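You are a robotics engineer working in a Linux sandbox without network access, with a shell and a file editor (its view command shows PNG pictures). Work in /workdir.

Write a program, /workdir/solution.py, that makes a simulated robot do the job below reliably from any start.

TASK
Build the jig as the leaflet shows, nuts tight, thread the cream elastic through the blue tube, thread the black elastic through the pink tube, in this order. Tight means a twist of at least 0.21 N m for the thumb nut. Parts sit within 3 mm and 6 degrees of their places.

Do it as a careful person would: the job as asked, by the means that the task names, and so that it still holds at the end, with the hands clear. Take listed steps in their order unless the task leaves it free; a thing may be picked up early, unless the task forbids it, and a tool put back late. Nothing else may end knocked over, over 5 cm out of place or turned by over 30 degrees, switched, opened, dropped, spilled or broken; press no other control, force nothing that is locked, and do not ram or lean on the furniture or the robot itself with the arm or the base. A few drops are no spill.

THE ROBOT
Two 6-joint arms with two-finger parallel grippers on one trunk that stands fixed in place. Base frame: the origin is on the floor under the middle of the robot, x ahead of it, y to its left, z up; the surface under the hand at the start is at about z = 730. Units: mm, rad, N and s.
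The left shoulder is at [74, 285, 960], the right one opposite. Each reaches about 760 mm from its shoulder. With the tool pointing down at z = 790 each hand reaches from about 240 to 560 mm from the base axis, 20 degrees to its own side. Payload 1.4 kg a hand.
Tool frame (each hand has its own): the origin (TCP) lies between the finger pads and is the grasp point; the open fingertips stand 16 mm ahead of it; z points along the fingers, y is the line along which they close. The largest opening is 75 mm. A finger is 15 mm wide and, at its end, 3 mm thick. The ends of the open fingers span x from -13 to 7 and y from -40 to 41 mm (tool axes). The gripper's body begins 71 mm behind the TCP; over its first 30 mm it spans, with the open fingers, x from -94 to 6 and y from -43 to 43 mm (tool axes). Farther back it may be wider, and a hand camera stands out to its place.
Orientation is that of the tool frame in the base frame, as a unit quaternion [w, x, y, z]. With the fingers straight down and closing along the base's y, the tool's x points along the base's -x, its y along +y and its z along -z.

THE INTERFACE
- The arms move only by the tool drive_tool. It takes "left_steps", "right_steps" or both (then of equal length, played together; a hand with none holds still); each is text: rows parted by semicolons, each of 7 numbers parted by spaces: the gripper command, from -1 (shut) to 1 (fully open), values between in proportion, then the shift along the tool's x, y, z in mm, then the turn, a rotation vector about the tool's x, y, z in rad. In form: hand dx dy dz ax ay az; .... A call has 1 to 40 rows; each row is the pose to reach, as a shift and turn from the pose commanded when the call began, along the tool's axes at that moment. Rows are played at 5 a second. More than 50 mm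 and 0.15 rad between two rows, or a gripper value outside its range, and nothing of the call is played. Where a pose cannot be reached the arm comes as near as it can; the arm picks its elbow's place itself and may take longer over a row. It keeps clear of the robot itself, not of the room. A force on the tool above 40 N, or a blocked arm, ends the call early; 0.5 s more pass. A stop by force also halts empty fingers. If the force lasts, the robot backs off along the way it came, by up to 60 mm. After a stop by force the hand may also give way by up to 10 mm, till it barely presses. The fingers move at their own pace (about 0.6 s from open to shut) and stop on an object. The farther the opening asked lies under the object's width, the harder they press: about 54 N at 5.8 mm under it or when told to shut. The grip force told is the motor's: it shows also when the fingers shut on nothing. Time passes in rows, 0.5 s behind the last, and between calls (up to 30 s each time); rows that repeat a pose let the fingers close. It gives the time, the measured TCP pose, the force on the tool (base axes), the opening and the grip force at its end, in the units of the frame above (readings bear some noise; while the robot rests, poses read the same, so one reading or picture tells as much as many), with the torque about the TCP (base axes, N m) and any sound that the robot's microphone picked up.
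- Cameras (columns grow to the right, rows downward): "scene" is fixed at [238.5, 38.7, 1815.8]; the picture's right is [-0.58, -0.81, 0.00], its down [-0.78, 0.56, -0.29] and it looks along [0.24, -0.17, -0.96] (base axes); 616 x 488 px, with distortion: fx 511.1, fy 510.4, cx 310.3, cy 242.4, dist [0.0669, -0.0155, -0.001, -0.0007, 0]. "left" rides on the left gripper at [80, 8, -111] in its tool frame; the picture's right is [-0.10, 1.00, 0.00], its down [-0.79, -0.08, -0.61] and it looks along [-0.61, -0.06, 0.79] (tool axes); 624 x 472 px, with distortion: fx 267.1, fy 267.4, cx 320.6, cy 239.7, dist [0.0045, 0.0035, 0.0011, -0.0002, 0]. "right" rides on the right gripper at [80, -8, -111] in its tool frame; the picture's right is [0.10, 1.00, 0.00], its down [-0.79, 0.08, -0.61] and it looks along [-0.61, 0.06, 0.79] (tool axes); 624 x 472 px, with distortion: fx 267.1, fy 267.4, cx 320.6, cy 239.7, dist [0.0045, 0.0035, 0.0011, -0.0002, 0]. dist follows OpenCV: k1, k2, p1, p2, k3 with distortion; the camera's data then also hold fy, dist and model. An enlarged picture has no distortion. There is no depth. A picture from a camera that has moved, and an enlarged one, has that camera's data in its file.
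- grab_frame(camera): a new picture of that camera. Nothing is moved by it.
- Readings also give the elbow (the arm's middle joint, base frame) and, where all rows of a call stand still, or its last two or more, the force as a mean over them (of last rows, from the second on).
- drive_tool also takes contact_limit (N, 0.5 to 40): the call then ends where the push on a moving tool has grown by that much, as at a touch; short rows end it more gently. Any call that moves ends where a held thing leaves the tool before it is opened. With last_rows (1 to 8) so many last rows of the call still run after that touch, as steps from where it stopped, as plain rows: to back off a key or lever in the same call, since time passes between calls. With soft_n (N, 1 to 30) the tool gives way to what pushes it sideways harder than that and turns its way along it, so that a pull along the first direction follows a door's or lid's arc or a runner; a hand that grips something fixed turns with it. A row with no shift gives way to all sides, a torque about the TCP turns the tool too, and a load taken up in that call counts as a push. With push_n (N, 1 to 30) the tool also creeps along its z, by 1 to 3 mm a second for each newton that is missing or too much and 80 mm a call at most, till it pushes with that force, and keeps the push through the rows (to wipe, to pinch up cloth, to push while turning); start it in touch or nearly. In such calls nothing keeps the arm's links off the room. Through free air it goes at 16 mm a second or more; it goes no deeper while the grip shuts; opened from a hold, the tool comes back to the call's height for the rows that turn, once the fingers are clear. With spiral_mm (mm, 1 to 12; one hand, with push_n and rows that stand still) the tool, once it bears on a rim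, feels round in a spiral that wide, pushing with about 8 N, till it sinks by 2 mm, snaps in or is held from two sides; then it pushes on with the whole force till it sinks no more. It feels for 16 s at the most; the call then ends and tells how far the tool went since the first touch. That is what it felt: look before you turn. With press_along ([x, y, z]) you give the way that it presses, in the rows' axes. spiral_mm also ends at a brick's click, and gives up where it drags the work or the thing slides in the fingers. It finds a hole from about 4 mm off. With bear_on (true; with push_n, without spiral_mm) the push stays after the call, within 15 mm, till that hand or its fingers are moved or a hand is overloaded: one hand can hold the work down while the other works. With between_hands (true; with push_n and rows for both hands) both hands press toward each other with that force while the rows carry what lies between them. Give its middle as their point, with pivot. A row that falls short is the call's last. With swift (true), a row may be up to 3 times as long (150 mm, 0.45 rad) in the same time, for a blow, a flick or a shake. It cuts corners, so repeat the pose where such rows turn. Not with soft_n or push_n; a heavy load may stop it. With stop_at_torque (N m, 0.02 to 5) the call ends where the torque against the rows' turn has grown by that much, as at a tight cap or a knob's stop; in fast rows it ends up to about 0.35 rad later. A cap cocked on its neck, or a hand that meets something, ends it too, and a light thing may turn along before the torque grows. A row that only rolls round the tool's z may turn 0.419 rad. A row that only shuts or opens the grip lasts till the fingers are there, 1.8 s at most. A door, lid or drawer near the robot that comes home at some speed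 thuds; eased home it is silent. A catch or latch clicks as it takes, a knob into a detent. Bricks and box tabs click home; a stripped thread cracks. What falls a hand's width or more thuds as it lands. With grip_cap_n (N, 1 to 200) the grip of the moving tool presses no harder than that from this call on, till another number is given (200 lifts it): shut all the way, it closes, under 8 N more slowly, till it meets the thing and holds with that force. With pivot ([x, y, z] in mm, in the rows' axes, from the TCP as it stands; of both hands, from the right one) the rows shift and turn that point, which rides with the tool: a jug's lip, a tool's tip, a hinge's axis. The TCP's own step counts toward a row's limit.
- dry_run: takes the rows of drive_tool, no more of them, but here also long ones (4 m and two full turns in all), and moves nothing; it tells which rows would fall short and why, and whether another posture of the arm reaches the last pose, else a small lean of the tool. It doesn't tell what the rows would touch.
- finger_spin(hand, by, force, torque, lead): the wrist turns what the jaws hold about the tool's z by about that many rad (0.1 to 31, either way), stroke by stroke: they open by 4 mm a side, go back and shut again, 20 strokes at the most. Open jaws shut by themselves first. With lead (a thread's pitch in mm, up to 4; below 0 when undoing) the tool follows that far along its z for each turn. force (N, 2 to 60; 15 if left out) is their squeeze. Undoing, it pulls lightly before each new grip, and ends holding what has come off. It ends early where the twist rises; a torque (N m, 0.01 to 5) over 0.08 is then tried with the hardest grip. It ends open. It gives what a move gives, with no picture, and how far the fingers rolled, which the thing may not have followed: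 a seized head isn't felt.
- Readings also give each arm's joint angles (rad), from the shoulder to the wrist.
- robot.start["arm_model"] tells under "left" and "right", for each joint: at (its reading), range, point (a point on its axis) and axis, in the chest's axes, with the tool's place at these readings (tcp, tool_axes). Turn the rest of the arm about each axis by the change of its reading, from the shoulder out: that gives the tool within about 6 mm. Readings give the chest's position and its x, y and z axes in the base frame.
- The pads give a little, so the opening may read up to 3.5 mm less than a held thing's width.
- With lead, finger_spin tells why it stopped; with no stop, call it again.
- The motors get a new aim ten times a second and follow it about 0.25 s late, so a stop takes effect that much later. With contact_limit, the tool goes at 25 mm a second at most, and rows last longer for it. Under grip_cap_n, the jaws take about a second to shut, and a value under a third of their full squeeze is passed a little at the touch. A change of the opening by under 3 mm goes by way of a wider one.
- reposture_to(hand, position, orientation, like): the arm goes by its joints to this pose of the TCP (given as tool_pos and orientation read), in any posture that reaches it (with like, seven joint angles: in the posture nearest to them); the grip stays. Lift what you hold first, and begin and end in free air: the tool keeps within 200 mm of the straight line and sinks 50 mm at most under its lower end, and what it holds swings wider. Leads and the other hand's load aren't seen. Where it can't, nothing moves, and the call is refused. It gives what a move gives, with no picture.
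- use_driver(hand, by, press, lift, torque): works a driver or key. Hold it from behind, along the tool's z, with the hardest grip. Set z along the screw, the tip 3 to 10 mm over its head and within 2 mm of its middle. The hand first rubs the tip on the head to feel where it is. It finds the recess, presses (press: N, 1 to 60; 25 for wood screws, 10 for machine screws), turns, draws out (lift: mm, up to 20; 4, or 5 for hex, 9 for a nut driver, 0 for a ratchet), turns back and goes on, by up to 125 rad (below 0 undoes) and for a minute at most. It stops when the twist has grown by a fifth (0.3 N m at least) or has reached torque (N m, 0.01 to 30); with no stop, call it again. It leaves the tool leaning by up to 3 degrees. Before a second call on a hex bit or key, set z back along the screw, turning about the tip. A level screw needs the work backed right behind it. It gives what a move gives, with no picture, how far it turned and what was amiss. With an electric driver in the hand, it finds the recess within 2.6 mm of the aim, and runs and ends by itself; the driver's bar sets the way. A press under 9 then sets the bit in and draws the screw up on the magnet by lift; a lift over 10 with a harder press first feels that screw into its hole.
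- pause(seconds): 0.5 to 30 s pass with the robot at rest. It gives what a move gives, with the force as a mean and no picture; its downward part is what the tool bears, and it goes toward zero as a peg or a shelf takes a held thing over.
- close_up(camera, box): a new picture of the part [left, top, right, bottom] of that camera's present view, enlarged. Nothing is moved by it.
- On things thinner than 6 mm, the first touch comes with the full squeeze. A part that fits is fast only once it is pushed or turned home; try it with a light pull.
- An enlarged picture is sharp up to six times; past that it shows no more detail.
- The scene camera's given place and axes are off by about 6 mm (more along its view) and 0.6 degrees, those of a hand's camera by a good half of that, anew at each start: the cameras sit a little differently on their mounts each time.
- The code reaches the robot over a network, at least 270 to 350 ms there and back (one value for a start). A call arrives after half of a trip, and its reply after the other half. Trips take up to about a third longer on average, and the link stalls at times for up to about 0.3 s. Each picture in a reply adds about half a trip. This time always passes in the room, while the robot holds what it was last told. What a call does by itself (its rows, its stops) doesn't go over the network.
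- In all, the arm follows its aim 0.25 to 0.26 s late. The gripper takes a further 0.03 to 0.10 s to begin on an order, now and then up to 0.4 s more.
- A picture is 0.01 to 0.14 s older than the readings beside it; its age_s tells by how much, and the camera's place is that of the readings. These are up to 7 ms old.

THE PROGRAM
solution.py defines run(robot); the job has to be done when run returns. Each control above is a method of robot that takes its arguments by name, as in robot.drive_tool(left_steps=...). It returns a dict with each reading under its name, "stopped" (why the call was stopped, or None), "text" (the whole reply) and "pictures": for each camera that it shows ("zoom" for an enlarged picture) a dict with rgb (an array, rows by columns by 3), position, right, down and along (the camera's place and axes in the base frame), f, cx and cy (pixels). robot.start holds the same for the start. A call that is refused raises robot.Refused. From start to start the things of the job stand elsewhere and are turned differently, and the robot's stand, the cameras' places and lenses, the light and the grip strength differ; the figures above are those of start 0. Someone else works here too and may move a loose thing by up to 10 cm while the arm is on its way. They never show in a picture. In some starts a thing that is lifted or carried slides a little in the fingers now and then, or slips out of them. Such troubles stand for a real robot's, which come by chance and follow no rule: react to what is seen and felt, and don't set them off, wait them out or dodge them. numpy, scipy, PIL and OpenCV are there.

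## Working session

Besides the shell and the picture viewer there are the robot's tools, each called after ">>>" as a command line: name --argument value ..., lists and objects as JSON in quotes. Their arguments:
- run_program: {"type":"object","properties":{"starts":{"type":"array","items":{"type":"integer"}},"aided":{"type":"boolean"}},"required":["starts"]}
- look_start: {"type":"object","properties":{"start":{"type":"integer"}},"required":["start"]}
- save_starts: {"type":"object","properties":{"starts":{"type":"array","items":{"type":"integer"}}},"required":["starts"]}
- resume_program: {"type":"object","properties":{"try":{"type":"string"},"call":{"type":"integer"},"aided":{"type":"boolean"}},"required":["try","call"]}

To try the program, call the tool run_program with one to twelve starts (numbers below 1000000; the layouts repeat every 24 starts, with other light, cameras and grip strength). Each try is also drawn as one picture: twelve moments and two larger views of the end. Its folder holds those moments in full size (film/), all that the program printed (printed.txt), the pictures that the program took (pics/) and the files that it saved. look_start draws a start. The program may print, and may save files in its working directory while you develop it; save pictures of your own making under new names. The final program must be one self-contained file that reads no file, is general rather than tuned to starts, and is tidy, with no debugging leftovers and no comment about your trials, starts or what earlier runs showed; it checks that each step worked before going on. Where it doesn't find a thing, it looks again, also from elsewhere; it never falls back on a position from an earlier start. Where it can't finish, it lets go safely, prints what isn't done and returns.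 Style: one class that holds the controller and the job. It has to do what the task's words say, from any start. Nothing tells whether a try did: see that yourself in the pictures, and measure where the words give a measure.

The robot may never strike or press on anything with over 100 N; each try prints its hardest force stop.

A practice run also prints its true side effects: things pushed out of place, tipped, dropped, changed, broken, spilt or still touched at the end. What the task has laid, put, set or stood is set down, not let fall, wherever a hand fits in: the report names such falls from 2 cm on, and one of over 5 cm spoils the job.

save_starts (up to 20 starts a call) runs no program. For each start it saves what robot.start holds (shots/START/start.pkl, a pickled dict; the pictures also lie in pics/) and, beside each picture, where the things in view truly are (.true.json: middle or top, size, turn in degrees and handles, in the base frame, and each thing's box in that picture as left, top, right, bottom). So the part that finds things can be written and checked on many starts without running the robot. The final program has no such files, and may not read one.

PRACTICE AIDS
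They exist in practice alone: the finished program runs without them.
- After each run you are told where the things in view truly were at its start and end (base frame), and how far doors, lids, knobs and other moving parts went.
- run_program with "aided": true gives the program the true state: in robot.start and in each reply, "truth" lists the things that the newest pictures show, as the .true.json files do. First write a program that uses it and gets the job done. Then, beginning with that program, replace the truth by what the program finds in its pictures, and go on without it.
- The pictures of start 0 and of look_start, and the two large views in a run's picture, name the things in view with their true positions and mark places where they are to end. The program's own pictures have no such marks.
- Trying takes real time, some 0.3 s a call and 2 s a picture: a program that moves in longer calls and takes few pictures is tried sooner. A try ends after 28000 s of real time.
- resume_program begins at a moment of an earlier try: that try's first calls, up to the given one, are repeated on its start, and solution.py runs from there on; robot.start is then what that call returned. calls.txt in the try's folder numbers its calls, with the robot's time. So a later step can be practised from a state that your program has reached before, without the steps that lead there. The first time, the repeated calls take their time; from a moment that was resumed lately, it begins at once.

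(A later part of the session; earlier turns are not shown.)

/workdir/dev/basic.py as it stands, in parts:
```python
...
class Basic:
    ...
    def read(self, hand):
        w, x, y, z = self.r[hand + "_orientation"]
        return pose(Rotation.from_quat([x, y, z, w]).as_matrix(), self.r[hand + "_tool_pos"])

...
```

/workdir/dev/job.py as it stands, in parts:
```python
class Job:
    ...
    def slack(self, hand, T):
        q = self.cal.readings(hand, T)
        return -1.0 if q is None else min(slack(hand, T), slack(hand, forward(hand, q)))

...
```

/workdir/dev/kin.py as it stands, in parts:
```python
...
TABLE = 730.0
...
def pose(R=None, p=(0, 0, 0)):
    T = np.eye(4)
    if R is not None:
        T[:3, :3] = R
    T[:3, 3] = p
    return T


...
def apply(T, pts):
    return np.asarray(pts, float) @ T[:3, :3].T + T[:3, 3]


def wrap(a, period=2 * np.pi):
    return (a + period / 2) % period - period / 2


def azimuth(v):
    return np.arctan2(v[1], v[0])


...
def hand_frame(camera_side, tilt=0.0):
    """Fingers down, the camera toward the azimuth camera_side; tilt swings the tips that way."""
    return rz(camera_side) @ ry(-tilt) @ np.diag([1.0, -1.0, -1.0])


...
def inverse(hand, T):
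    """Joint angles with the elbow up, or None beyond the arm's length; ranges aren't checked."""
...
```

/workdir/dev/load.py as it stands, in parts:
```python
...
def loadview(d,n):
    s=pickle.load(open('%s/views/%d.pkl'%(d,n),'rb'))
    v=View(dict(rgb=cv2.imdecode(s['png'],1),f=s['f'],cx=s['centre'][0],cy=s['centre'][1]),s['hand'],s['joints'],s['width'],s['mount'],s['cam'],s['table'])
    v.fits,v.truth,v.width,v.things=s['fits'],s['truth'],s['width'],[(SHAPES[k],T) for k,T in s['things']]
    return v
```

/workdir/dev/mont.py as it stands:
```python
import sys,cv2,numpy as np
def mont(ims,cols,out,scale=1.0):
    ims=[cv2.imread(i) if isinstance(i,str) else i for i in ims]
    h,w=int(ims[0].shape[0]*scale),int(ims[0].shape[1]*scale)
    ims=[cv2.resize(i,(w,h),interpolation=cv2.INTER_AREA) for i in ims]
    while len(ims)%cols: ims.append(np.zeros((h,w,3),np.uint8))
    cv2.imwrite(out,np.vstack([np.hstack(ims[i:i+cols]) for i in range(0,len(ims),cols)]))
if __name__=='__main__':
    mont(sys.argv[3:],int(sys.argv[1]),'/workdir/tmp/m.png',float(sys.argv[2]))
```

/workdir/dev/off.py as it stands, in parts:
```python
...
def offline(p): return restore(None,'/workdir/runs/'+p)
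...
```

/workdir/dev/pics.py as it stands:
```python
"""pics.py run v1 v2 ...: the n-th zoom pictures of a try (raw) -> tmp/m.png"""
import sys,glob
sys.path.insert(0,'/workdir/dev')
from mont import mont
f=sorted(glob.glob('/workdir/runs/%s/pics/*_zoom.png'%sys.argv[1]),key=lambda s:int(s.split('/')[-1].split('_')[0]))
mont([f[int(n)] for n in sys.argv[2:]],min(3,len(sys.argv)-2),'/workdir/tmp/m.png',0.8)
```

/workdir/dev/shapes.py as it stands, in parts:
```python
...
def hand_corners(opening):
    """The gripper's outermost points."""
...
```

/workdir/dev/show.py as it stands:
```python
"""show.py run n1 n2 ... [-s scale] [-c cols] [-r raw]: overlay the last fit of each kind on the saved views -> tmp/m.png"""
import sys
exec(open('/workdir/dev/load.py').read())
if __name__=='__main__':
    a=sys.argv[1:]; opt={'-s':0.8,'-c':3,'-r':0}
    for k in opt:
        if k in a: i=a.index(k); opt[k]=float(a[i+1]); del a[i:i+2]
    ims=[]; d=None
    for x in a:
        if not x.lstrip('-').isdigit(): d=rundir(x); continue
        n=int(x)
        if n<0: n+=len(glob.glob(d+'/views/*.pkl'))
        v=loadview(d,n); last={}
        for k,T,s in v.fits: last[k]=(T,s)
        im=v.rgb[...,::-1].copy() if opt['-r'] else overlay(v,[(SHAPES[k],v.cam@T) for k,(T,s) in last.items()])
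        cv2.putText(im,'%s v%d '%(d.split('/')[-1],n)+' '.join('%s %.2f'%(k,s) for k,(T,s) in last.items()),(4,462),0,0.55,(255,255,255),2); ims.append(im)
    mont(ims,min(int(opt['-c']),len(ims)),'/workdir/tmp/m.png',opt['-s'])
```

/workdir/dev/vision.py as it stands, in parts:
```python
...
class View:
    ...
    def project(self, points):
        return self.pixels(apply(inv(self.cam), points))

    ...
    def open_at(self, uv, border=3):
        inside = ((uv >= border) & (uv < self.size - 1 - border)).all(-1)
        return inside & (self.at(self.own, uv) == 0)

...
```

```bash
cd /workdir; for s in 0 1 2 3 4 5 6 8 9 10 11; do echo -n "$s: "; grep -E "^.{14} *(drag |look_at_base ->)" runs/030_start$s/log.txt | awk '$1<250' | sed -E 's/\|z[^]]*//; s/ +#[0-9]+ +/ /; s/look_at_base -> \(v[0-9]+,//' | tr '\n' ' ' | cut -c1-260; echo; done; awk '$1>356 && $1<540' runs/030_start7/log.txt | cut -c1-190 | grep -v -E "viewpoint|look right|settle|sight|see_held|gauge|fingers|close_on" | head -100
```

```text
0:   63.3 drag [445.0 -110.0 730.0]   90.8 [452.2 -120.7 731.5]) 

1:   65.6 drag [400.0 -170.0 730.0]   89.2 [402.0 -175.0 730.3]) 

2:   96.9 drag [445.0 -155.0 730.0]  130.4 [449.0 -154.8 730.6]) 

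3:  125.2 drag [370.0 -215.0 730.0]  153.4 [359.4 -209.5 730.0]) 

4:  102.6 drag [430.0 -125.0 730.0]  141.9 [481.8 -147.4 731.0])  141.9 drag [430.0 -140.0 730.0]  179.8 [396.6 -148.6 731.0]) 

5: 
6:   93.5 drag [400.0 -215.0 730.0]  120.0 [397.4 -217.3 730.2]) 

8:   95.9 drag [385.0 -170.0 730.0]  127.0 [376.4 -176.3 730.6]) 

9:  135.5 drag [430.0 -125.0 730.0]  160.3 [431.0 -135.7 729.9]) 

10:   67.3 drag [430.0 -125.0 730.0]   91.7 [429.0 -128.7 730.6]) 

11:   66.7 drag [415.0 -170.0 730.0]   95.6 [421.8 -172.9 730.3])   95.6 drag [415.0 -170.0 730.0]  114.1 [414.1 -174.3 730.3]) 

 357.9 #159       travel right [377.8 -149.3 897.0|z 0.16 0.07 -0.98] off [-1.2 -2.8 -2.5] 0.9deg F [2.8 1.7 1.3] w 51.30 -> None cpu 0.3
 357.9 #160      base_in v34 0.05 -> [-0.6  1.  -0.1  0.2  0.3 -0.1] fit(0.80 n204 c0.56 [343.0 -174.9 729.9|z 0.00 -0.01 1.00]) cpu 0.1
 357.9 #160      seen_at v34 [343.0 -174.9 729.9|z 0.00 -0.01 1.00] pink@379,-150 [0.0 45.0 58.0|z 1.00 -0.00 -0.00]
 357.9 #160       seen_at [np.float64(0.91)] 66 [-0.3 -0.1  1.   0.  -0.1  0. ]
 357.9 #160      seen_at -> [1.0 45.1 57.7|z 1.00 0.00 -0.00]
 357.9 #160     inspect -> [1.0 45.1 57.7|z 1.00 0.00 -0.00]
 357.9 #160   CHECKPOINT lay_tube 160
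 357.9 #160   slide_pipe -45.00
 357.9 #160    make_room list6 45
 357.9 #160     shift pipe@576,-303
 357.9 #160      pick right pipe@576,-303 False
 362.1 #161       travel right [573.0 -302.5 864.3|z 0.34 -0.00 -0.94] off [ 1.5 -3.4  0.7] 0.8deg F [-4.2  0.3  0. ] w 55.00 -> None cpu 0.1
 372.7 #168        line right [570.5 -299.6 839.7|z 0.34 0.00 -0.94] off [-3.   1.2 -7.7] 1.1deg F [-0.3  0.  -0.8] w 23.30 -> True
 372.7 #168      pick -> True
 372.7 #168      put_down right
 372.7 #168       free_spot right pipe@574,-300 [574.0 -299.6 774.3|z -0.00 0.00 -1.00]
 372.7 #168       free_spot -> [330.0 -365.0 774.3|z -0.00 0.00 -1.00]
 375.8 #169       travel right [327.4 -364.4 838.5|z 0.34 -0.08 -0.94] off [-1.8 -2.9  1.1] 0.2deg F [ 1.9 -0.2 -0.1] w 23.30 -> None cpu 0.1
 378.1 #170       let_go right 47.30 [ 0.  0. 60.]
 382.4 #172        line right [325.1 -362.8 869.0|z 0.33 -0.08 -0.94] off [10.5 -0.3  6.3] 3.0deg F [-0.5  0.2  0. ] w 47.40 -> True
 382.4 #172     shift pipe@285,-470
 382.4 #172      pick right pipe@285,-470 False
 385.8 #173       travel right [282.8 -467.5 864.4|z 0.17 -0.30 -0.94] off [-4.4  1.9 -3.6] 1.3deg F [-1.5  0.6  0.2] w 54.80 -> None cpu 0.2
 398.3 #181        line right [282.5 -469.1 839.1|z 0.17 -0.30 -0.94] off [ 4.  -1.9  4.7] 1.0deg F [-0.4 -1.  -0.6] w 23.60 -> True
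 398.3 #181      pick -> True
 398.3 #181      put_down right
 398.3 #181       free_spot right pipe@284,-472 [284.2 -472.1 773.7|z -0.01 0.00 -1.00]
 398.3 #181       free_spot -> [285.0 -665.0 773.7|z -0.01 0.00 -1.00]
 400.9 #182       travel right [283.6 -662.3 840.5|z 0.18 -0.30 -0.94] off [-6.5  0.2 -2. ] 1.0deg F [-1.4  1.8  0.8] w 23.60 -> None cpu 0.1
 403.2 #183       let_go right 47.60 [ 0.  0. 60.]
 407.0 #185        line right [283.9 -661.7 870.8|z 0.18 -0.30 -0.94] off [ 5.2 -6.1  3.6] 2.1deg F [-0.1 -0.2  0.1] w 47.50 -> True
 407.0 #185     shift bar@345,-552
 407.0 #185      pick right bar@345,-552 False
 410.5 #186       travel right [345.3 -552.5 803.5|z 0.00 0.00 -1.00] off [ 0.3  3.  -2. ] 0.8deg F [-0.3  0.8  1.1] w 41.30 -> None cpu 0.2
 420.0 #192        line right [347.7 -554.8 779.8|z -0.00 0.00 -1.00] off [-1.   2.3 -2.5] 0.7deg F [ 0.4  0.7 -1.5] w 15.30 -> True
 420.0 #192      pick -> True
 420.0 #192      put_down right
 420.0 #192       free_spot right bar@348,-555 [347.7 -554.8 737.3|z -0.00 -0.00 -1.00]
 420.0 #192       free_spot -> [345.0 -545.0 737.3|z -0.00 -0.00 -1.00]
 422.2 #193       travel right [344.2 -544.4 778.5|z 0.00 0.00 -1.00] off [-2.1  0.7 -4.3] 0.5deg F [ 2.1 -1.9 -0.9] w 15.30 -> None cpu 0.1
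 424.4 #194       let_go right 39.30 [ 0.  0. 60.]
 427.4 #196        line right [345.8 -544.5 808.2|z 0.01 -0.00 -1.00] off [ 3.3 -4.   2.1] 1.2deg F [ 0.7  0.2 -0.7] w 39.10 -> True
 427.4 #196     shift bar@631,-299
 427.4 #196      pick right bar@631,-299 False
 432.9 #197        travel right [590.0 -298.6 829.3|z 0.42 0.36 -0.83] off [-5.2  3.5  3.1] 0.3deg F [-3.3  1.6  0.6] w 57.80 -> None cpu 0.2
 436.8 #199       travel right [632.7 -304.4 789.3|z 0.44 0.47 -0.77] off [ 0.7 -1.6  3.3] 0.1deg F [-4.5  1.   0.8] w 57.80 -> None cpu 0.1
 446.4 #205        line right [631.6 -306.1 779.3|z 0.44 0.46 -0.77] off [ -5.8  -0.9 -13.3] 1.6deg F [ 0.3  0.2 -1.8] w 15.10 -> True
 446.4 #205      pick -> True
 446.4 #205      put_down right
 446.4 #205       free_spot right bar@636,-301 [636.1 -301.4 736.1|z 0.00 0.00 -1.00]
 446.4 #205       free_spot -> [480.0 -290.0 736.1|z 0.00 -0.00 -1.00]
 449.9 #206       travel right [474.6 -289.9 778.4|z 0.64 0.00 -0.77] off [-5.2  0.2 -5.2] 1.3deg F [-0.3 -0.8  0.5] w 15.10 -> None cpu 0.2
 452.2 #207       let_go right 39.10 [ 0.  0. 60.]
 455.2 #209        line right [474.8 -289.4 808.6|z 0.64 0.00 -0.77] off [13.  -1.9 15.3] 4.0deg F [ 0.  -0.6  0.2] w 38.80 -> True
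 455.2 #209     shift nut@445,-422
 455.2 #209      pick right nut@445,-422 False
 458.0 #210        travel right [423.7 -447.3 834.2|z 0.54 0.10 -0.83] off [-2.9 -2.8 -2.7] 0.8deg F [-1.7  2.6  0.3] w 54.10 -> None cpu 0.1
 461.9 #212       travel right [443.3 -419.0 804.9|z 0.34 -0.00 -0.94] off [1.8 3.9 2.5] 0.5deg F [-2.2 -0.2  0. ] w 54.10 -> None cpu 0.1
 468.4 #216        line right [442.6 -419.0 780.2|z 0.34 -0.00 -0.94] off [ 0.7  1.7 -0.3] 0.4deg F [-1.   0.4 -2. ] w 28.40 -> True
 468.4 #216      pick -> True
 468.4 #216      put_down right
 468.4 #216       free_spot right nut@446,-419 [446.0 -419.0 738.7|z -0.00 -0.00 1.00]
 468.4 #216       free_spot -> [450.0 -425.0 738.7|z -0.00 -0.00 1.00]
 470.2 #217       travel right [447.2 -425.5 780.9|z 0.34 0.06 -0.94] off [-1.  -0.6 -0.5] 0.4deg F [-1.1  0.6 -0.7] w 28.40 -> None cpu 0.1
 472.5 #218       let_go right 52.40 [ 0.  0. 60.]
 475.9 #220        line right [444.7 -425.4 810.8|z 0.33 0.06 -0.94] off [10.2 -4.7  5. ] 2.4deg F [-0.2  0.3  0.5] w 52.70 -> True
 475.9 #220     shift nut@691,-421
 475.9 #220      pick right nut@691,-421 False
 478.9 #221        travel right [660.3 -411.2 834.5|z 0.63 -0.12 -0.77] off [-4.2  6.4 -0.6] 1.0deg F [-4.1  0.5  1.1] w 53.50 -> None cpu 0.1
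 481.9 #223       travel right [687.2 -417.1 789.3|z 0.62 -0.17 -0.77] off [-5.6  2.7 -7.3] 1.1deg F [-4.5 -0.5  0.6] w 53.50 -> None cpu 0.1
 494.8 #231        line right [686.0 -415.9 779.7|z 0.62 -0.17 -0.77] off [ -7.9   2.7 -23.8] 2.3deg F [ 0.3  0.2 -2.2] w 28.90 -> True
 494.8 #231      pick -> True
 494.8 #231      put_down right
 494.8 #231       free_spot right nut@692,-418 [692.2 -417.6 738.6|z 0.00 0.00 1.00]
 494.8 #231       free_spot -> [360.0 -440.0 738.6|z 0.00 0.00 1.00]
 500.2 #232       travel right [357.7 -444.2 782.3|z 0.32 0.57 -0.76] off [-7.1 -1.3 -4.4] 1.4deg F [ 0.7 -0.1  0.2] w 28.90 -> None cpu 0.4
 502.5 #233       let_go right 52.90 [ 0.  0. 60.]
 505.6 #235        line right [357.6 -444.1 812.1|z 0.31 0.57 -0.76] off [ 8.1 -3.6  6.5] 2.0deg F [-0.7  0.5 -1.6] w 53.00 -> True
 505.6 #235    take pipe
 505.6 #235     pick right pipe@327,-363 True
 508.0 #236       travel right [320.4 -365.8 875.8|z 0.24 0.35 -0.91] off [0.6 2.9 3.5] 0.9deg F [ 2.1 -1.5 -0.2] w 54.90 -> None cpu 0.1
 511.9 #238      travel right [322.4 -371.2 856.0|z 0.64 0.64 -0.42] off [-3.7  0.7 -3.9] 1.4deg F [-0.7  0.1  0.2] w 54.90 -> None cpu 0.2
 524.2 #246       line right [322.2 -371.6 844.9|z 0.64 0.64 -0.42] off [ 2.9 -1.3  5.8] 1.2deg F [ 1.3  0.2 -1.1] w 23.40 -> True
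 524.2 #246     pick -> True
 524.2 #246    take -> pipe@328,-366
 524.2 #246    enter_tube right -45.00
 524.2 #246     hover right [-78.0 -45.0 73.0|z 1.00 0.00 -0.00]
 530.4 #247         TEXT drive_tool right hand out of reach, approached as far as the arm can: row 22 (row 22: the arm would meet the robot's body; short by 7.0 mm and 0.052 rad)
 532.1 #248       line right [246.9 -167.5 879.9|z 0.12 -0.47 -0.88] off [  3.4  34.  -14.7] 10.6deg F [ 0.6  0.8 -1. ] w 23.40 -> True
 533.5 #249         TEXT drive_tool right hand out of reach, approached as far as the arm can: row 2 (row 2: the arm would meet the robot's body; short by 15.0 mm and 0.035 rad)
 535.2 #250       line right [247.6 -94.6 892.6|z 0.17 -0.20 -0.96] off [ 1.2  1.4 -2.2] 1.0deg F [-0.4 -0.9 -0.6] w 23.40 -> True
 535.2 #250      !! travel the right arm was stopped on its way
 535.2 #250     !! hover the right arm was stopped on its way
 535.2 #250    !! enter_tube the right arm was stopped on its way
 535.2 #250   !! slide_pipe the right arm was stopped on its way
 535.2 #250   free_hands
 536.9 #251    line right [248.8 -93.2 930.4|z 0.18 -0.19 -0.97] off [-0.  -1.4 -2.2] 0.2deg F [-1.5  0.5 -0.4] w 23.40 -> True
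 536.9 #251    put_down right
 536.9 #251     free_spot right pipe@328,-366 [327.5 -366.2 773.8|z -0.00 0.00 -1.00]
 536.9 #251     free_spot -> [315.0 -350.0 773.8|z -0.00 0.00 -1.00]
```

```bash
cd /workdir; cat > tmp/a.py <<'E'
exec(open('/workdir/dev/off.py').read())
for s in range(12):
    job=offline('030_start%d/state_23.pkl'%s)
    v=loadview('/workdir/runs/030_start%d'%s,9)
    t=[t for t in v.truth if t['name']=='jig base'][0]
    print(s,round(np.degrees(wrap(job.cal.x[32]))),t['yaw'],[l.split()[-1] for l in open('/workdir/runs/030_start%d/log.txt'%s) if 'calibrate ->' in l])
E
python3 tmp/a.py; ls shots; ls shots/7 shots/7/pics
```

```text
0 30 -151.0 ['0.00']
1 83 83.0 ['1.94', '1.96']
2 12 11.0 ['0.00', '2.98']
3 -91 -90.0 ['2.00', '1.00']
4 -105 -105.0 ['-2.00', '0.94']
5 -75 -75.0 ['1.00', '2.00']
6 -84 -84.0 ['1.00']
7 8 -173.0 ['0.00']
8 -104 -104.0 ['-1.00']
9 92 92.0 ['-1.97']
10 78 78.0 ['1.72']
11 11 -169.0 ['0.00', '-3.00']
0
1
10
11
2
3
4
5
6
7
8
9
shots/7:
pics
start.pkl

shots/7/pics:
000_left.json
000_left.png
000_left.true.json
000_right.json
000_right.png
000_right.true.json
000_scene.json
000_scene.png
000_scene.true.json
```

```bash
cd /workdir; python3 dev/show.py r030_start7 4 5 6 7 8 9 13 r030_start11 6 8 9 12 13 -r 1 -c 4 -s 0.62
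```

```text
(no output)
```

View /workdir/tmp/m.png

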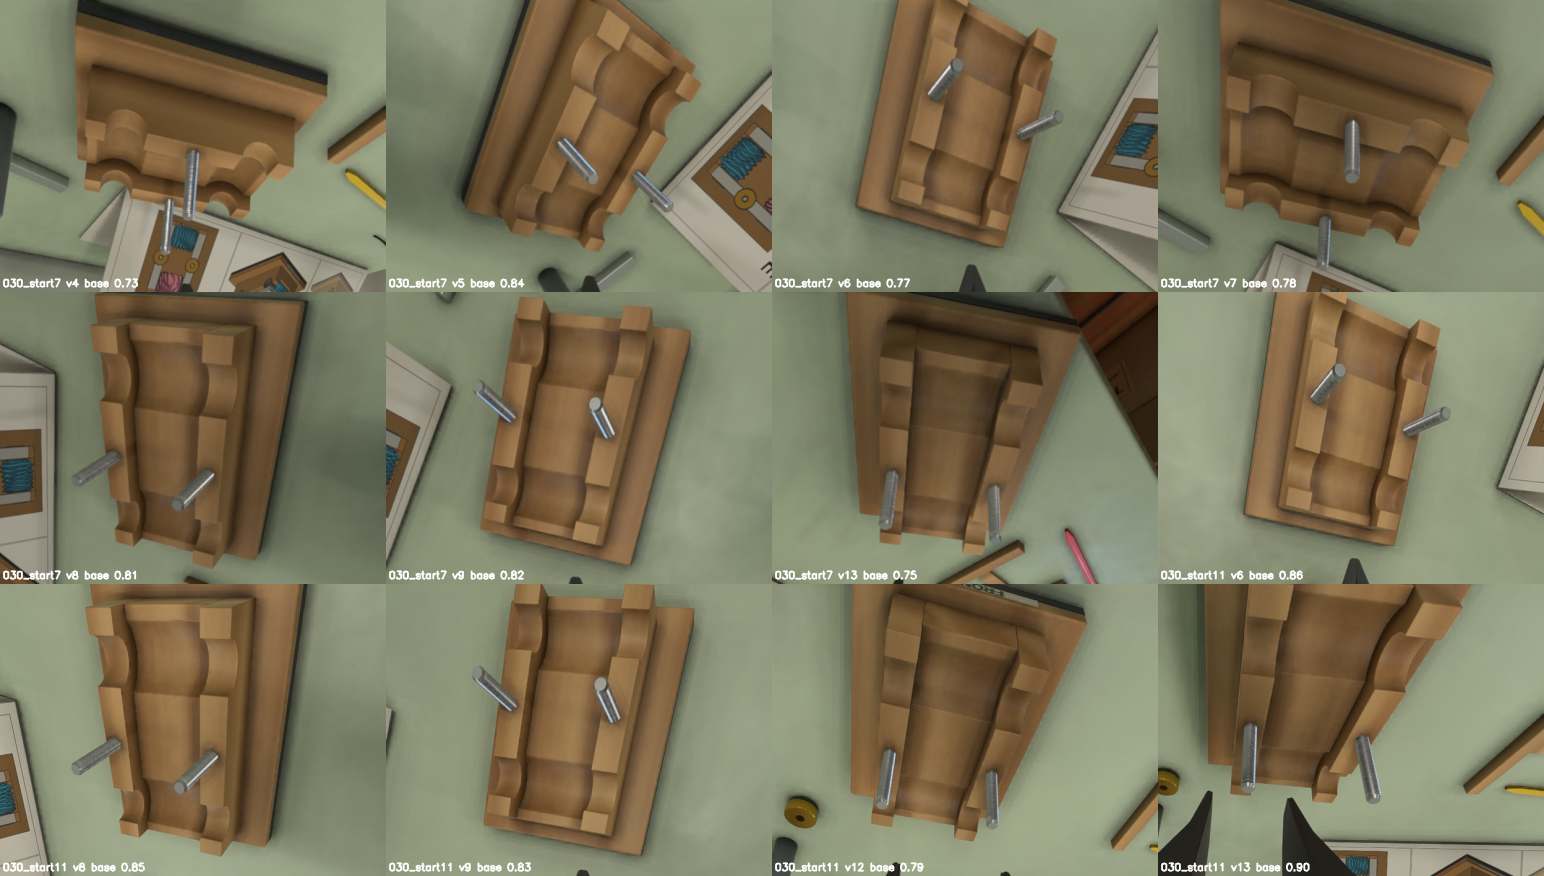

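```bash
cd /workdir; cat > tmp/a.py <<'E'
exec(open('/workdir/dev/off.py').read())
ims=[]
for s in range(12):
    best=None
    for n in range(0,10):
        v=loadview('/workdir/runs/030_start%d'%s,n)
        t=[t for t in (v.truth or []) if 'leaflet' in t['name']]
        if t: c=np.array(t[0]['centre']); yaw=np.radians(t[0]['yaw']); size=t[0].get('size'); break
    P=np.array([c+[0,y,0]+[0.25*z,0,z] for y,z in ((170,130),(-170,130),(-170,-130),(170,-130))])
    sc=[]
    for n in range(0,10):
        v=loadview('/workdir/runs/030_start%d'%s,n); uv=v.project(P)
        g=v.project(np.array([c+[0,y,0]+[0.25*z,0,z] for y in np.linspace(-150,150,9) for z in np.linspace(-110,110,7)]))
        sc.append((v.open_at(g).mean(),n,uv,v))
    _,n,uv,v=max(sc,key=lambda t:t[0])
    H=cv2.getPerspectiveTransform(uv.astype(np.float32),np.float32([[0,0],[400,0],[400,300],[0,300]]))
    ims.append(cv2.warpPerspective(v.rgb[...,::-1],H,(400,300),flags=cv2.INTER_CUBIC)); print(s,n,c,t[0]['yaw'],size)
mont(ims,4,'/workdir/tmp/m.png')
E
python3 tmp/a.py
```

```text
0 0 [761.  22. 863.] -94.0 [420.0, 193.0, 265.0]
1 0 [859. -21. 863.] -93.0 [420.0, 193.0, 265.0]
2 0 [ 819. -112.  863.] -94.0 [420.0, 193.0, 265.0]
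3 0 [845. -94. 863.] -98.0 [420.0, 193.0, 265.0]
4 2 [749.  37. 863.] -90.0 [420.0, 193.0, 265.0]
5 2 [725.   4. 863.] -79.0 [420.0, 193.0, 265.0]
6 0 [821. -63. 863.] -94.0 [420.0, 193.0, 265.0]
7 2 [758.  12. 863.] -98.0 [420.0, 193.0, 265.0]
8 1 [858. -93. 863.] -92.0 [420.0, 193.0, 265.0]
9 0 [ 787. -108.  863.] -100.0 [420.0, 193.0, 265.0]
10 0 [795.  15. 863.] -95.0 [420.0, 193.0, 265.0]
11 2 [768.  78. 863.] -87.0 [420.0, 193.0, 265.0]
```

View /workdir/tmp/m.png

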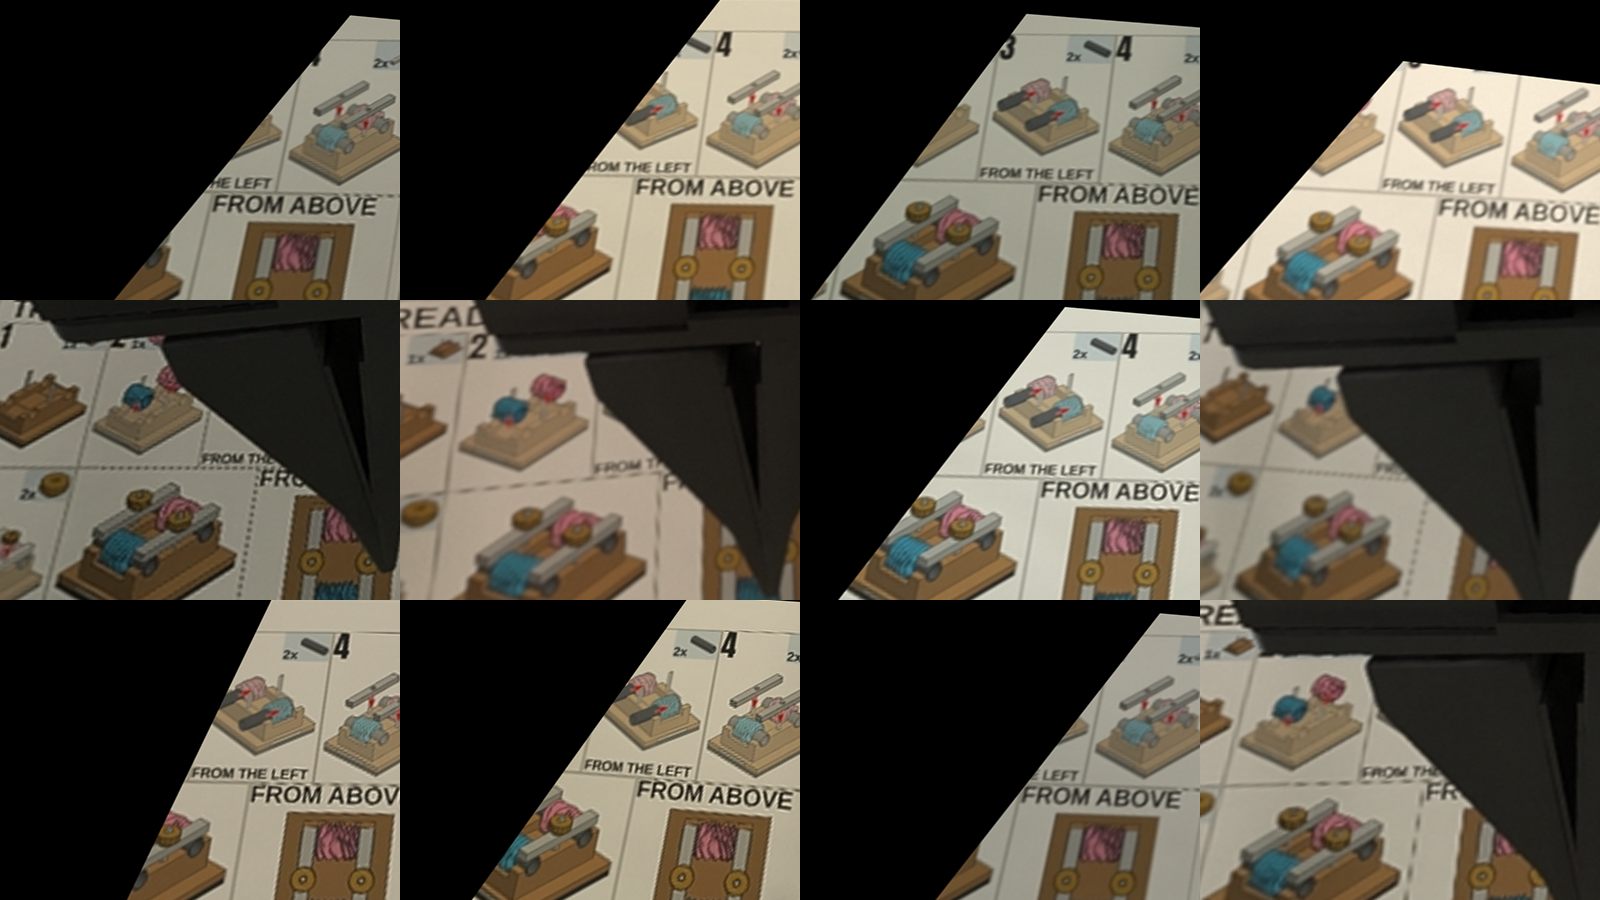

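```bash
cd /workdir; cat > tmp/a.py <<'E'
exec(open('/workdir/dev/off.py').read())
for n in (0,1,2,3,9,44):
    v=loadview('/workdir/runs/030_start6',n)
    print(n,[(t['name'][:9],np.round(t['centre']),t['yaw']) for t in v.truth if 'bar' in t['name'] or 'nut' in t['name']])
job=offline('030_start6/state_166.pkl')
print([(p.kind,p.T[:3,3].round(),round(np.degrees(azimuth(p.T[:3,0])))) for p in job.parts if p.seat is None])
for tilt in (0,-20,-40,-50,-55,-60,-65,-70,-75,-80):
    R=hand_frame(np.pi,np.radians(tilt)); low=apply(pose(R),hand_corners(50))[:,2].min()
    z=max(TABLE+6-(R@[0,0,10])[2],TABLE+2.5-low)
    rs=[r for r in range(200,800,5) if slack('right',pose(R,[60+r,-300,z]))>0.07 and slack('right',pose(R,[60+r,-300,z+55]))>0.05]
    print(tilt,round(z-TABLE),'pad z',round(z+(R@[0,0,10])[2]-TABLE),'reach',rs[0],rs[-1])
E
python3 tmp/a.py; python3 dev/pics.py 030_start6 45 46 47
```

```text
0 [('clamp bar', array([ 507., -582.,  736.]), -43.0), ('clamp bar', array([ 651., -371.,  736.]), 164.0), ('thumb nut', array([ 427., -332.,  738.]), -29.0), ('thumb nut', array([ 650., -265.,  738.]), -32.0)]
1 [('clamp bar', array([ 507., -582.,  736.]), -43.0), ('clamp bar', array([ 651., -371.,  736.]), 164.0), ('thumb nut', array([ 427., -332.,  738.]), -29.0), ('thumb nut', array([ 650., -265.,  738.]), -32.0)]
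2 [('clamp bar', array([ 507., -582.,  736.]), -43.0), ('clamp bar', array([ 651., -371.,  736.]), 164.0), ('thumb nut', array([ 427., -332.,  738.]), -29.0), ('thumb nut', array([ 650., -265.,  738.]), -32.0)]
3 [('clamp bar', array([ 507., -582.,  736.]), -43.0), ('clamp bar', array([ 651., -371.,  736.]), 164.0), ('thumb nut', array([ 427., -332.,  738.]), -29.0), ('thumb nut', array([ 650., -265.,  738.]), -32.0)]
9 [('clamp bar', array([ 507., -582.,  736.]), -43.0), ('clamp bar', array([ 651., -371.,  736.]), 164.0), ('thumb nut', array([ 427., -332.,  738.]), -29.0), ('thumb nut', array([ 650., -265.,  738.]), -32.0)]Traceback (most recent call last):
  File "/workdir/tmp/a.py", line 3, in <module>
    v=loadview('/workdir/runs/030_start6',n)
  File "<string>", line 23, in loadview
FileNotFoundError: [Errno 2] No such file or directory: '/workdir/runs/030_start6/views/44.pkl'
```

View /workdir/tmp/m.png

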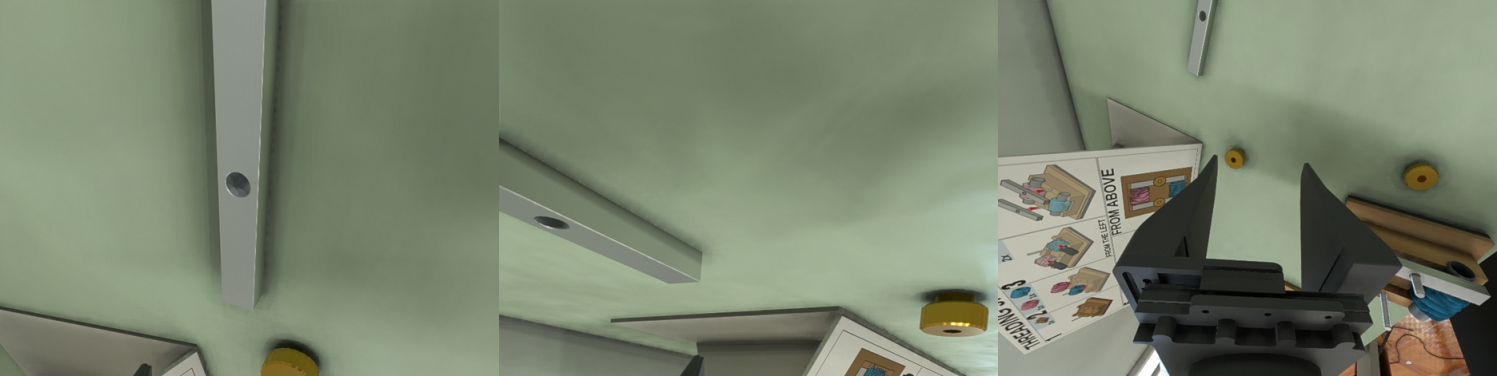

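```bash
cd /workdir; cat > tmp/a.py <<'E'
exec(open('/workdir/dev/off.py').read())
for tilt in (0,-20,-40,-50,-55,-60,-65,-70,-75,-80):
    R=hand_frame(np.pi,np.radians(tilt)); low=apply(pose(R),hand_corners(50))[:,2].min()
    z=max(TABLE+6-(R@[0,0,10])[2],TABLE+2.5-low)
    rs=[r for r in range(200,800,5) if slack('right',pose(R,[60+r,-300,z]))>0.07 and slack('right',pose(R,[60+r,-300,z+55]))>0.05]
    R2=hand_frame(0,-np.radians(tilt)); low=apply(pose(R2),hand_corners(50))[:,2].min()
    print(tilt,round(z-TABLE),'pad z',round(z+(R@[0,0,10])[2]-TABLE),'reach',rs[:1],rs[-1:], 'q',inverse('right',pose(R,[60+rs[-1],-300,z])) if rs else '')
import json
for s in range(12):
    T=json.load(open('/workdir/shots/%d/pics/000_scene.true.json'%s)); T=T['things'] if isinstance(T,dict) else T
    print(s,[(t['name'].split()[-1][:4],int(np.hypot(t['centre'][0]-60,t['centre'][1]+300)),int(np.degrees(np.arctan2(t['centre'][1]+300,t['centre'][0]-60)))) for t in T if any(k in t['name'] for k in ('tube','pipe','bar','nut'))])
E
python3 tmp/a.py; sed -n 1,218p dev/shapes.py | grep -n -A32 "^def gripper_hulls"; grep -n -A28 "^def hand_corners" dev/shapes.py
```

```text
0 18 pad z 8 reach [200] [480] q [0.   1.31 0.66 1.17 1.57 0.  ]
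-20 20 pad z 11 reach [200] [565] q [0.   1.31 0.66 0.83 1.57 0.  ]
-40 19 pad z 12 reach [245] [645] q [0.   1.36 0.67 0.41 1.57 0.  ]
-50 18 pad z 12 reach [280] [685] q [0.   1.46 0.56 0.25 1.57 0.  ]
-55 18 pad z 12 reach [295] [700] q [0.   1.49 0.56 0.13 1.57 0.  ]
-60 31 pad z 26 reach [325] [715] q [0.   1.5  0.54 0.05 1.57 0.  ]
-65 45 pad z 40 reach [360] [725] q [ 0.    1.48  0.6  -0.08  1.57  0.  ]
-70 58 pad z 54 reach [400] [735] q [ 0.    1.48  0.63 -0.19  1.57  0.  ]
-75 70 pad z 68 reach [440] [745] q [ 0.    1.5   0.61 -0.28  1.57  0.  ]
-80 82 pad z 81 reach [480] [755] q [ 0.    1.54  0.56 -0.35  1.57  0.  ]
210:def gripper_hulls(opening):
211-    """Convex pieces of the gripper that its own camera sees."""
212-    pieces = [[(x, y, z) for x in (-94, 8) for y in (-45, 45) for z in (-62, -92)],
213-              [(x, y, z) for x in (-74, -10) for y in (-32, 32) for z in (-85, -135)]]
214-    for s in (-1, 1):
215-        for pair in zip(FINGER, FINGER[1:]):
216-            pieces.append([(x, s * (opening / 2 + y), z) for z, back, thick in pair
217-                           for x in (back, 7) for y in (0, thick)])
218-    return [np.array(p, float) for p in pieces]
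200:def hand_corners(opening):
201-    """The gripper's outermost points."""
202-    fingers = [(x, s * (opening / 2 + y), z) for z, back, thick in FINGER
203-               for x in (back, 7) for y in (0, thick) for s in (-1, 1)]
204-    body = [(x, y, z) for x in (-94, 7) for y in (-45, 45) for z in (-60, -92)]
205-    wrist = [(x, y, z) for x in (-80, -8) for y in (-36, 36) for z in (-135, -205)]
206-    camera = [(87 + x, y, z - 121) for x, z in ((15, 2), (-2, 15), (2, -15), (-15, -2)) for y in (-20, 20)]
207-    return np.array(fingers + body + wrist + camera)
208-
209-
210-def gripper_hulls(opening):
211-    """Convex pieces of the gripper that its own camera sees."""
212-    pieces = [[(x, y, z) for x in (-94, 8) for y in (-45, 45) for z in (-62, -92)],
213-              [(x, y, z) for x in (-74, -10) for y in (-32, 32) for z in (-85, -135)]]
214-    for s in (-1, 1):
215-        for pair in zip(FINGER, FINGER[1:]):
216-            pieces.append([(x, s * (opening / 2 + y), z) for z, back, thick in pair
217-                           for x in (back, 7) for y in (0, thick)])
218-    return [np.array(p, float) for p in pieces]Traceback (most recent call last):
  File "/workdir/tmp/a.py", line 11, in <module>
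    print(s,[(t['name'].split()[-1][:4],int(np.hypot(t['centre'][0]-60,t['centre'][1]+300)),int(np.degrees(np.arctan2(t['centre'][1]+300,t['centre'][0]-60)))) for t in T if any(k in t['name'] for k in ('tube','pipe','bar','nut'))])
                                                     ~^^^^^^^^^^
KeyError: 'centre'
```

```bash
cd /workdir; grep -h -E " search |left the tool|slipped" runs/030_start*/log.txt -H | sed 's/runs\/030_//; s/\/log.txt//' | cut -c1-140; cat > tmp/a.py <<'E'
exec(open('/workdir/dev/off.py').read())
for s in range(12):
    T={}
    for n in range(4):
        for t in loadview('/workdir/runs/030_start%d'%s,n).truth: T[t['name'],tuple(np.round(t['centre']))]=t
    T=T.values()
    print(s,' '.join('%s:%d/%d'%(t['name'].split()[-1][:4],int(np.hypot(t['centre'][0]-60,t['centre'][1]+300)),int(np.degrees(np.arctan2(t['centre'][1]+300,t['centre'][0]-60)))) for t in T if any(k in t['name'] for k in ('tube','pipe','bar','nut','base'))))
    # moves between views that the program didn't make
    last={}
    for n in range(len(glob.glob('/workdir/runs/030_start%d/views/*.pkl'%s))):
        try: tr=pickle.load(open('/workdir/runs/030_start%d/views/%d.pkl'%(s,n),'rb'))['truth']
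        except Exception: continue
print({k:v for k,v in t.items()})
E
python3 tmp/a.py
```

```text
start1: 295.1 #135       search right bar@594,-488
start10: 157.1 #66      search right pink@507,-275
start6: 384.5 #170       search right bar@651,-378
start9: 433.3 #193       search right bar@619,-503Traceback (most recent call last):
  File "/workdir/tmp/a.py", line 5, in <module>
    for t in loadview('/workdir/runs/030_start%d'%s,n).truth: T[t['name'],tuple(np.round(t['centre']))]=t
                                                                                         ~^^^^^^^^^^
KeyError: 'centre'
```

```bash
cd /workdir
awk '$1>700' runs/030_start10/log.txt | cut -c1-200 | grep -v -E "viewpoint|travel|look right|fingers" | tail -14; awk '$1>404 && $1<440' runs/030_start4/log.txt | cut -c1-200 | grep -v -E "look right|sight|see_held" | head -42
```

```text
 702.8 #289     settle right [427.3 -95.8 834.4|z 0.00 0.00 -1.00] off [-0.  -0.7 -0.7] 0.3deg F [ 2.9  2.1 -1.3] w 53.70 -> 0.96
 705.1 #290     stroke right [427.5 -96.0 833.6|z -0.00 -0.00 -1.00] 3.52
 711.8 #291        TEXT drive_tool stopped in row 17 (right hand): the torque grew by the amount asked; the commanded pose is now the measured one
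 713.4 #292      felt 1.82 1.77 0.26
 715.1 #293      felt 1.88 1.81 0.36
 716.8 #294      felt 1.94 1.87 0.41
 718.5 #295      felt 2.00 1.92 0.47
 718.5 #295     stroke -> True
 721.2 #297     line right [428.0 -97.4 878.2|z -0.00 0.00 -1.00] off [ 4.9  0.5 -0.7] 1.0deg F [-0.1 -0.7 -0.5] w 53.70 -> True
 721.2 #297    run_down -> True
 721.2 #297    inspect nut@427,-96 [34.5 0.0 89.7|z 0.00 0.00 1.00]
 724.7 #299     base_in v75 0.05 -> [ 0.9  0.5 -0.9 -0.   0.3 -0.1] fit(0.71 n70 c0.17 [428.7 -129.6 729.1|z -0.00 0.01 1.00]) cpu 1.0
 724.7 #299     seen_at v75 [428.8 -129.6 729.1|z -0.00 0.00 1.00] nut@427,-96 [34.5 0.0 89.7|z 0.00 0.00 1.00]
 724.7 #299      seen_at [np.float64(0.36), np.float64(0.29), np.float64(0.09), np.float64(0.07)] 55 [-0.2 -0.   0.2  0.   0.   0. ]
 405.5 #173      travel right [346.7 -227.4 867.7|z 0.31 0.39 -0.87] off [-4.4 -1.5 -0.3] 0.9deg F [ 2.   0.7 -1.1] w 0.10 -> None cpu 0.1
 405.5 #174     base_in v41 0.05 -> [-1.6 -0.8 -0.8 -0.3  0.3 -0.2] fit(0.86 n292 c0.68 [396.7 -151.4 729.2|z -0.01 0.00 1.00]) cpu 0.1
 405.5 #174     seen_at v41 [396.8 -151.3 729.2|z -0.01 0.00 1.00] pipe@354,-170 [0.0 45.0 58.0|z 1.00 0.00 -0.00]
 405.5 #174      seen_at [np.float64(0.89), np.float64(0.36), np.float64(0.44), np.float64(0.32), np.float64(0.26), np.float64(0.43), np.float64(0.47)] 36 [-0.   0.2  0.9 -0.2  0.   0. ]
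 405.5 #174     seen_at -> [0.9 44.8 58.0|z 1.00 -0.00 0.00]
 405.5 #174    inspect -> [0.9 44.8 58.0|z 1.00 -0.00 0.00]
 405.5 #174   CHECKPOINT slide_pipe 174
 405.5 #174   fit_bar 34.50
 405.5 #174    take bar
 405.5 #174     pick right bar@290,-175 True
 405.5 #174     pick -> False
 405.5 #174     pick right bar@577,-418 True
 405.5 #174     pick -> False
 405.5 #174     shift bar@290,-175
 405.5 #174      pick right bar@290,-175 False
 405.5 #174       viewpoint right [ 290.2 -175.1  736.1] 210 -1.75 0.85
 412.6 #175        travel right [311.3 -200.7 832.4|z -0.01 0.55 -0.83] off [-2.5 -1.1 -1.6] 0.9deg F [-2.5 -1.   1.4] w 42.20 -> None cpu 0.3
 417.1 #177       travel right [282.9 -209.7 787.8|z 0.11 0.81 -0.57] off [-10.7   0.3  -5.3] 1.5deg F [-1.1  0.8  0. ] w 42.20 -> None cpu 0.3
 417.1 #178       close_on right bar@290,-173 [284.9 -210.7 746.9|z 0.11 0.81 -0.57]
 421.6 #180        settle right [284.9 -210.7 746.9|z 0.11 0.81 -0.57] off [ 0.3 -0.5  0.1] 0.3deg F [0.4 0.1 0.5] w 42.20 -> 0.60
 423.0 #181        fingers right 0 -> 14.90
 424.4 #182        line right [284.9 -210.7 776.9|z 0.11 0.81 -0.57] off [7.8 1.  7.1] 1.7deg F [-0.4 -1.4 -1. ] w 14.90 -> True
 424.4 #182       close_on -> True
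 424.4 #182      pick -> True
 424.4 #182      put_down right
 424.4 #182       free_spot right bar@290,-173 [290.1 -172.9 735.8|z 0.00 0.00 -1.00]
 424.4 #182       free_spot -> [360.0 -335.0 735.8|z 0.00 -0.00 -1.00]
 424.4 #182       !! travel no clear way for the right arm
 424.4 #182      !! put_down no clear way for the right arm
 424.4 #182     !! shift no clear way for the right arm
 424.4 #182    !! take no clear way for the right arm
 424.4 #182   !! fit_bar no clear way for the right arm
 424.4 #182   free_hands
 427.4 #183    line right [292.7 -209.7 823.9|z 0.13 0.81 -0.57] off [ 0.6 -0.1  1.3] 0.3deg F [ 0.3  0.2 -2.5] w 14.90 -> True
 427.4 #183    put_down right
 427.4 #183     free_spot right bar@290,-173 [290.1 -172.9 735.8|z 0.00 0.00 -1.00]
 427.4 #183     free_spot -> [360.0 -335.0 735.8|z 0.00 -0.00 -1.00]
 427.4 #183     !! travel no clear way for the right arm
 427.4 #183    !! put_down no clear way for the right arm
 427.4 #183   fit_bar 34.50
 427.4 #183    take bar
 427.4 #183     pick right bar@290,-173 True
```

```bash
cd /workdir; awk '$1>229 && $1<434' runs/030_start8/log.txt | cut -c1-170 | grep -E "shift|front|enter_tube|push_pipe|seen_at \[|!!|pick r" | head -50; python3 dev/pics.py 030_start10 73 74 75
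```

```text
 229.8 #92       seen_at [np.float64(0.88)] 66 [-0.3 -0.3  0.3  0.  -0.  -0. ]
 229.8 #92     shift pipe@344,-338
 229.8 #92      pick right pipe@344,-338 False
 248.3 #102     shift pipe@608,-418
 248.3 #102      pick right pipe@608,-418 False
 275.1 #117     shift bar@389,-508
 275.1 #117      pick right bar@389,-508 False
 296.1 #127     shift bar@556,-601
 296.1 #127      pick right bar@556,-601 False
 326.4 #142     shift nut@484,-412
 326.4 #142      pick right nut@484,-412 False
 347.4 #154     shift nut@507,-483
 347.4 #154      pick right nut@507,-483 False
 374.6 #169     pick right pipe@344,-395 True
 391.4 #179    enter_tube right -45.00
 408.1 #186     front [-31.2  -2.   -1.2] [57.  -0.2 -1.2] [-0.8 -1.9  2.3]
 411.2 #188     front [-10.9  -2.1  -1.1] [57.  -0.1  0.2] [-1.3  0.7 -1.9]
 415.1 #190     front [27.  -0.3  5.3] [57.   0.4  1.2] [-4.2  0.8 -0.7]
 417.6 #191    enter_tube -> [376.1 -175.2 732.3|z 0.00 -0.00 1.00]
 420.0 #193    push_pipe right -45.00
 433.3 #201      seen_at [np.float64(0.83), np.float64(0.83), np.float64(0.31), np.float64(0.31), np.float64(0.34), np.float64(0.46), np.float64(0.51)] 35 [ 0.  -0.2  1. 
 433.3 #201     pick right pipe@346,-621 True
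```

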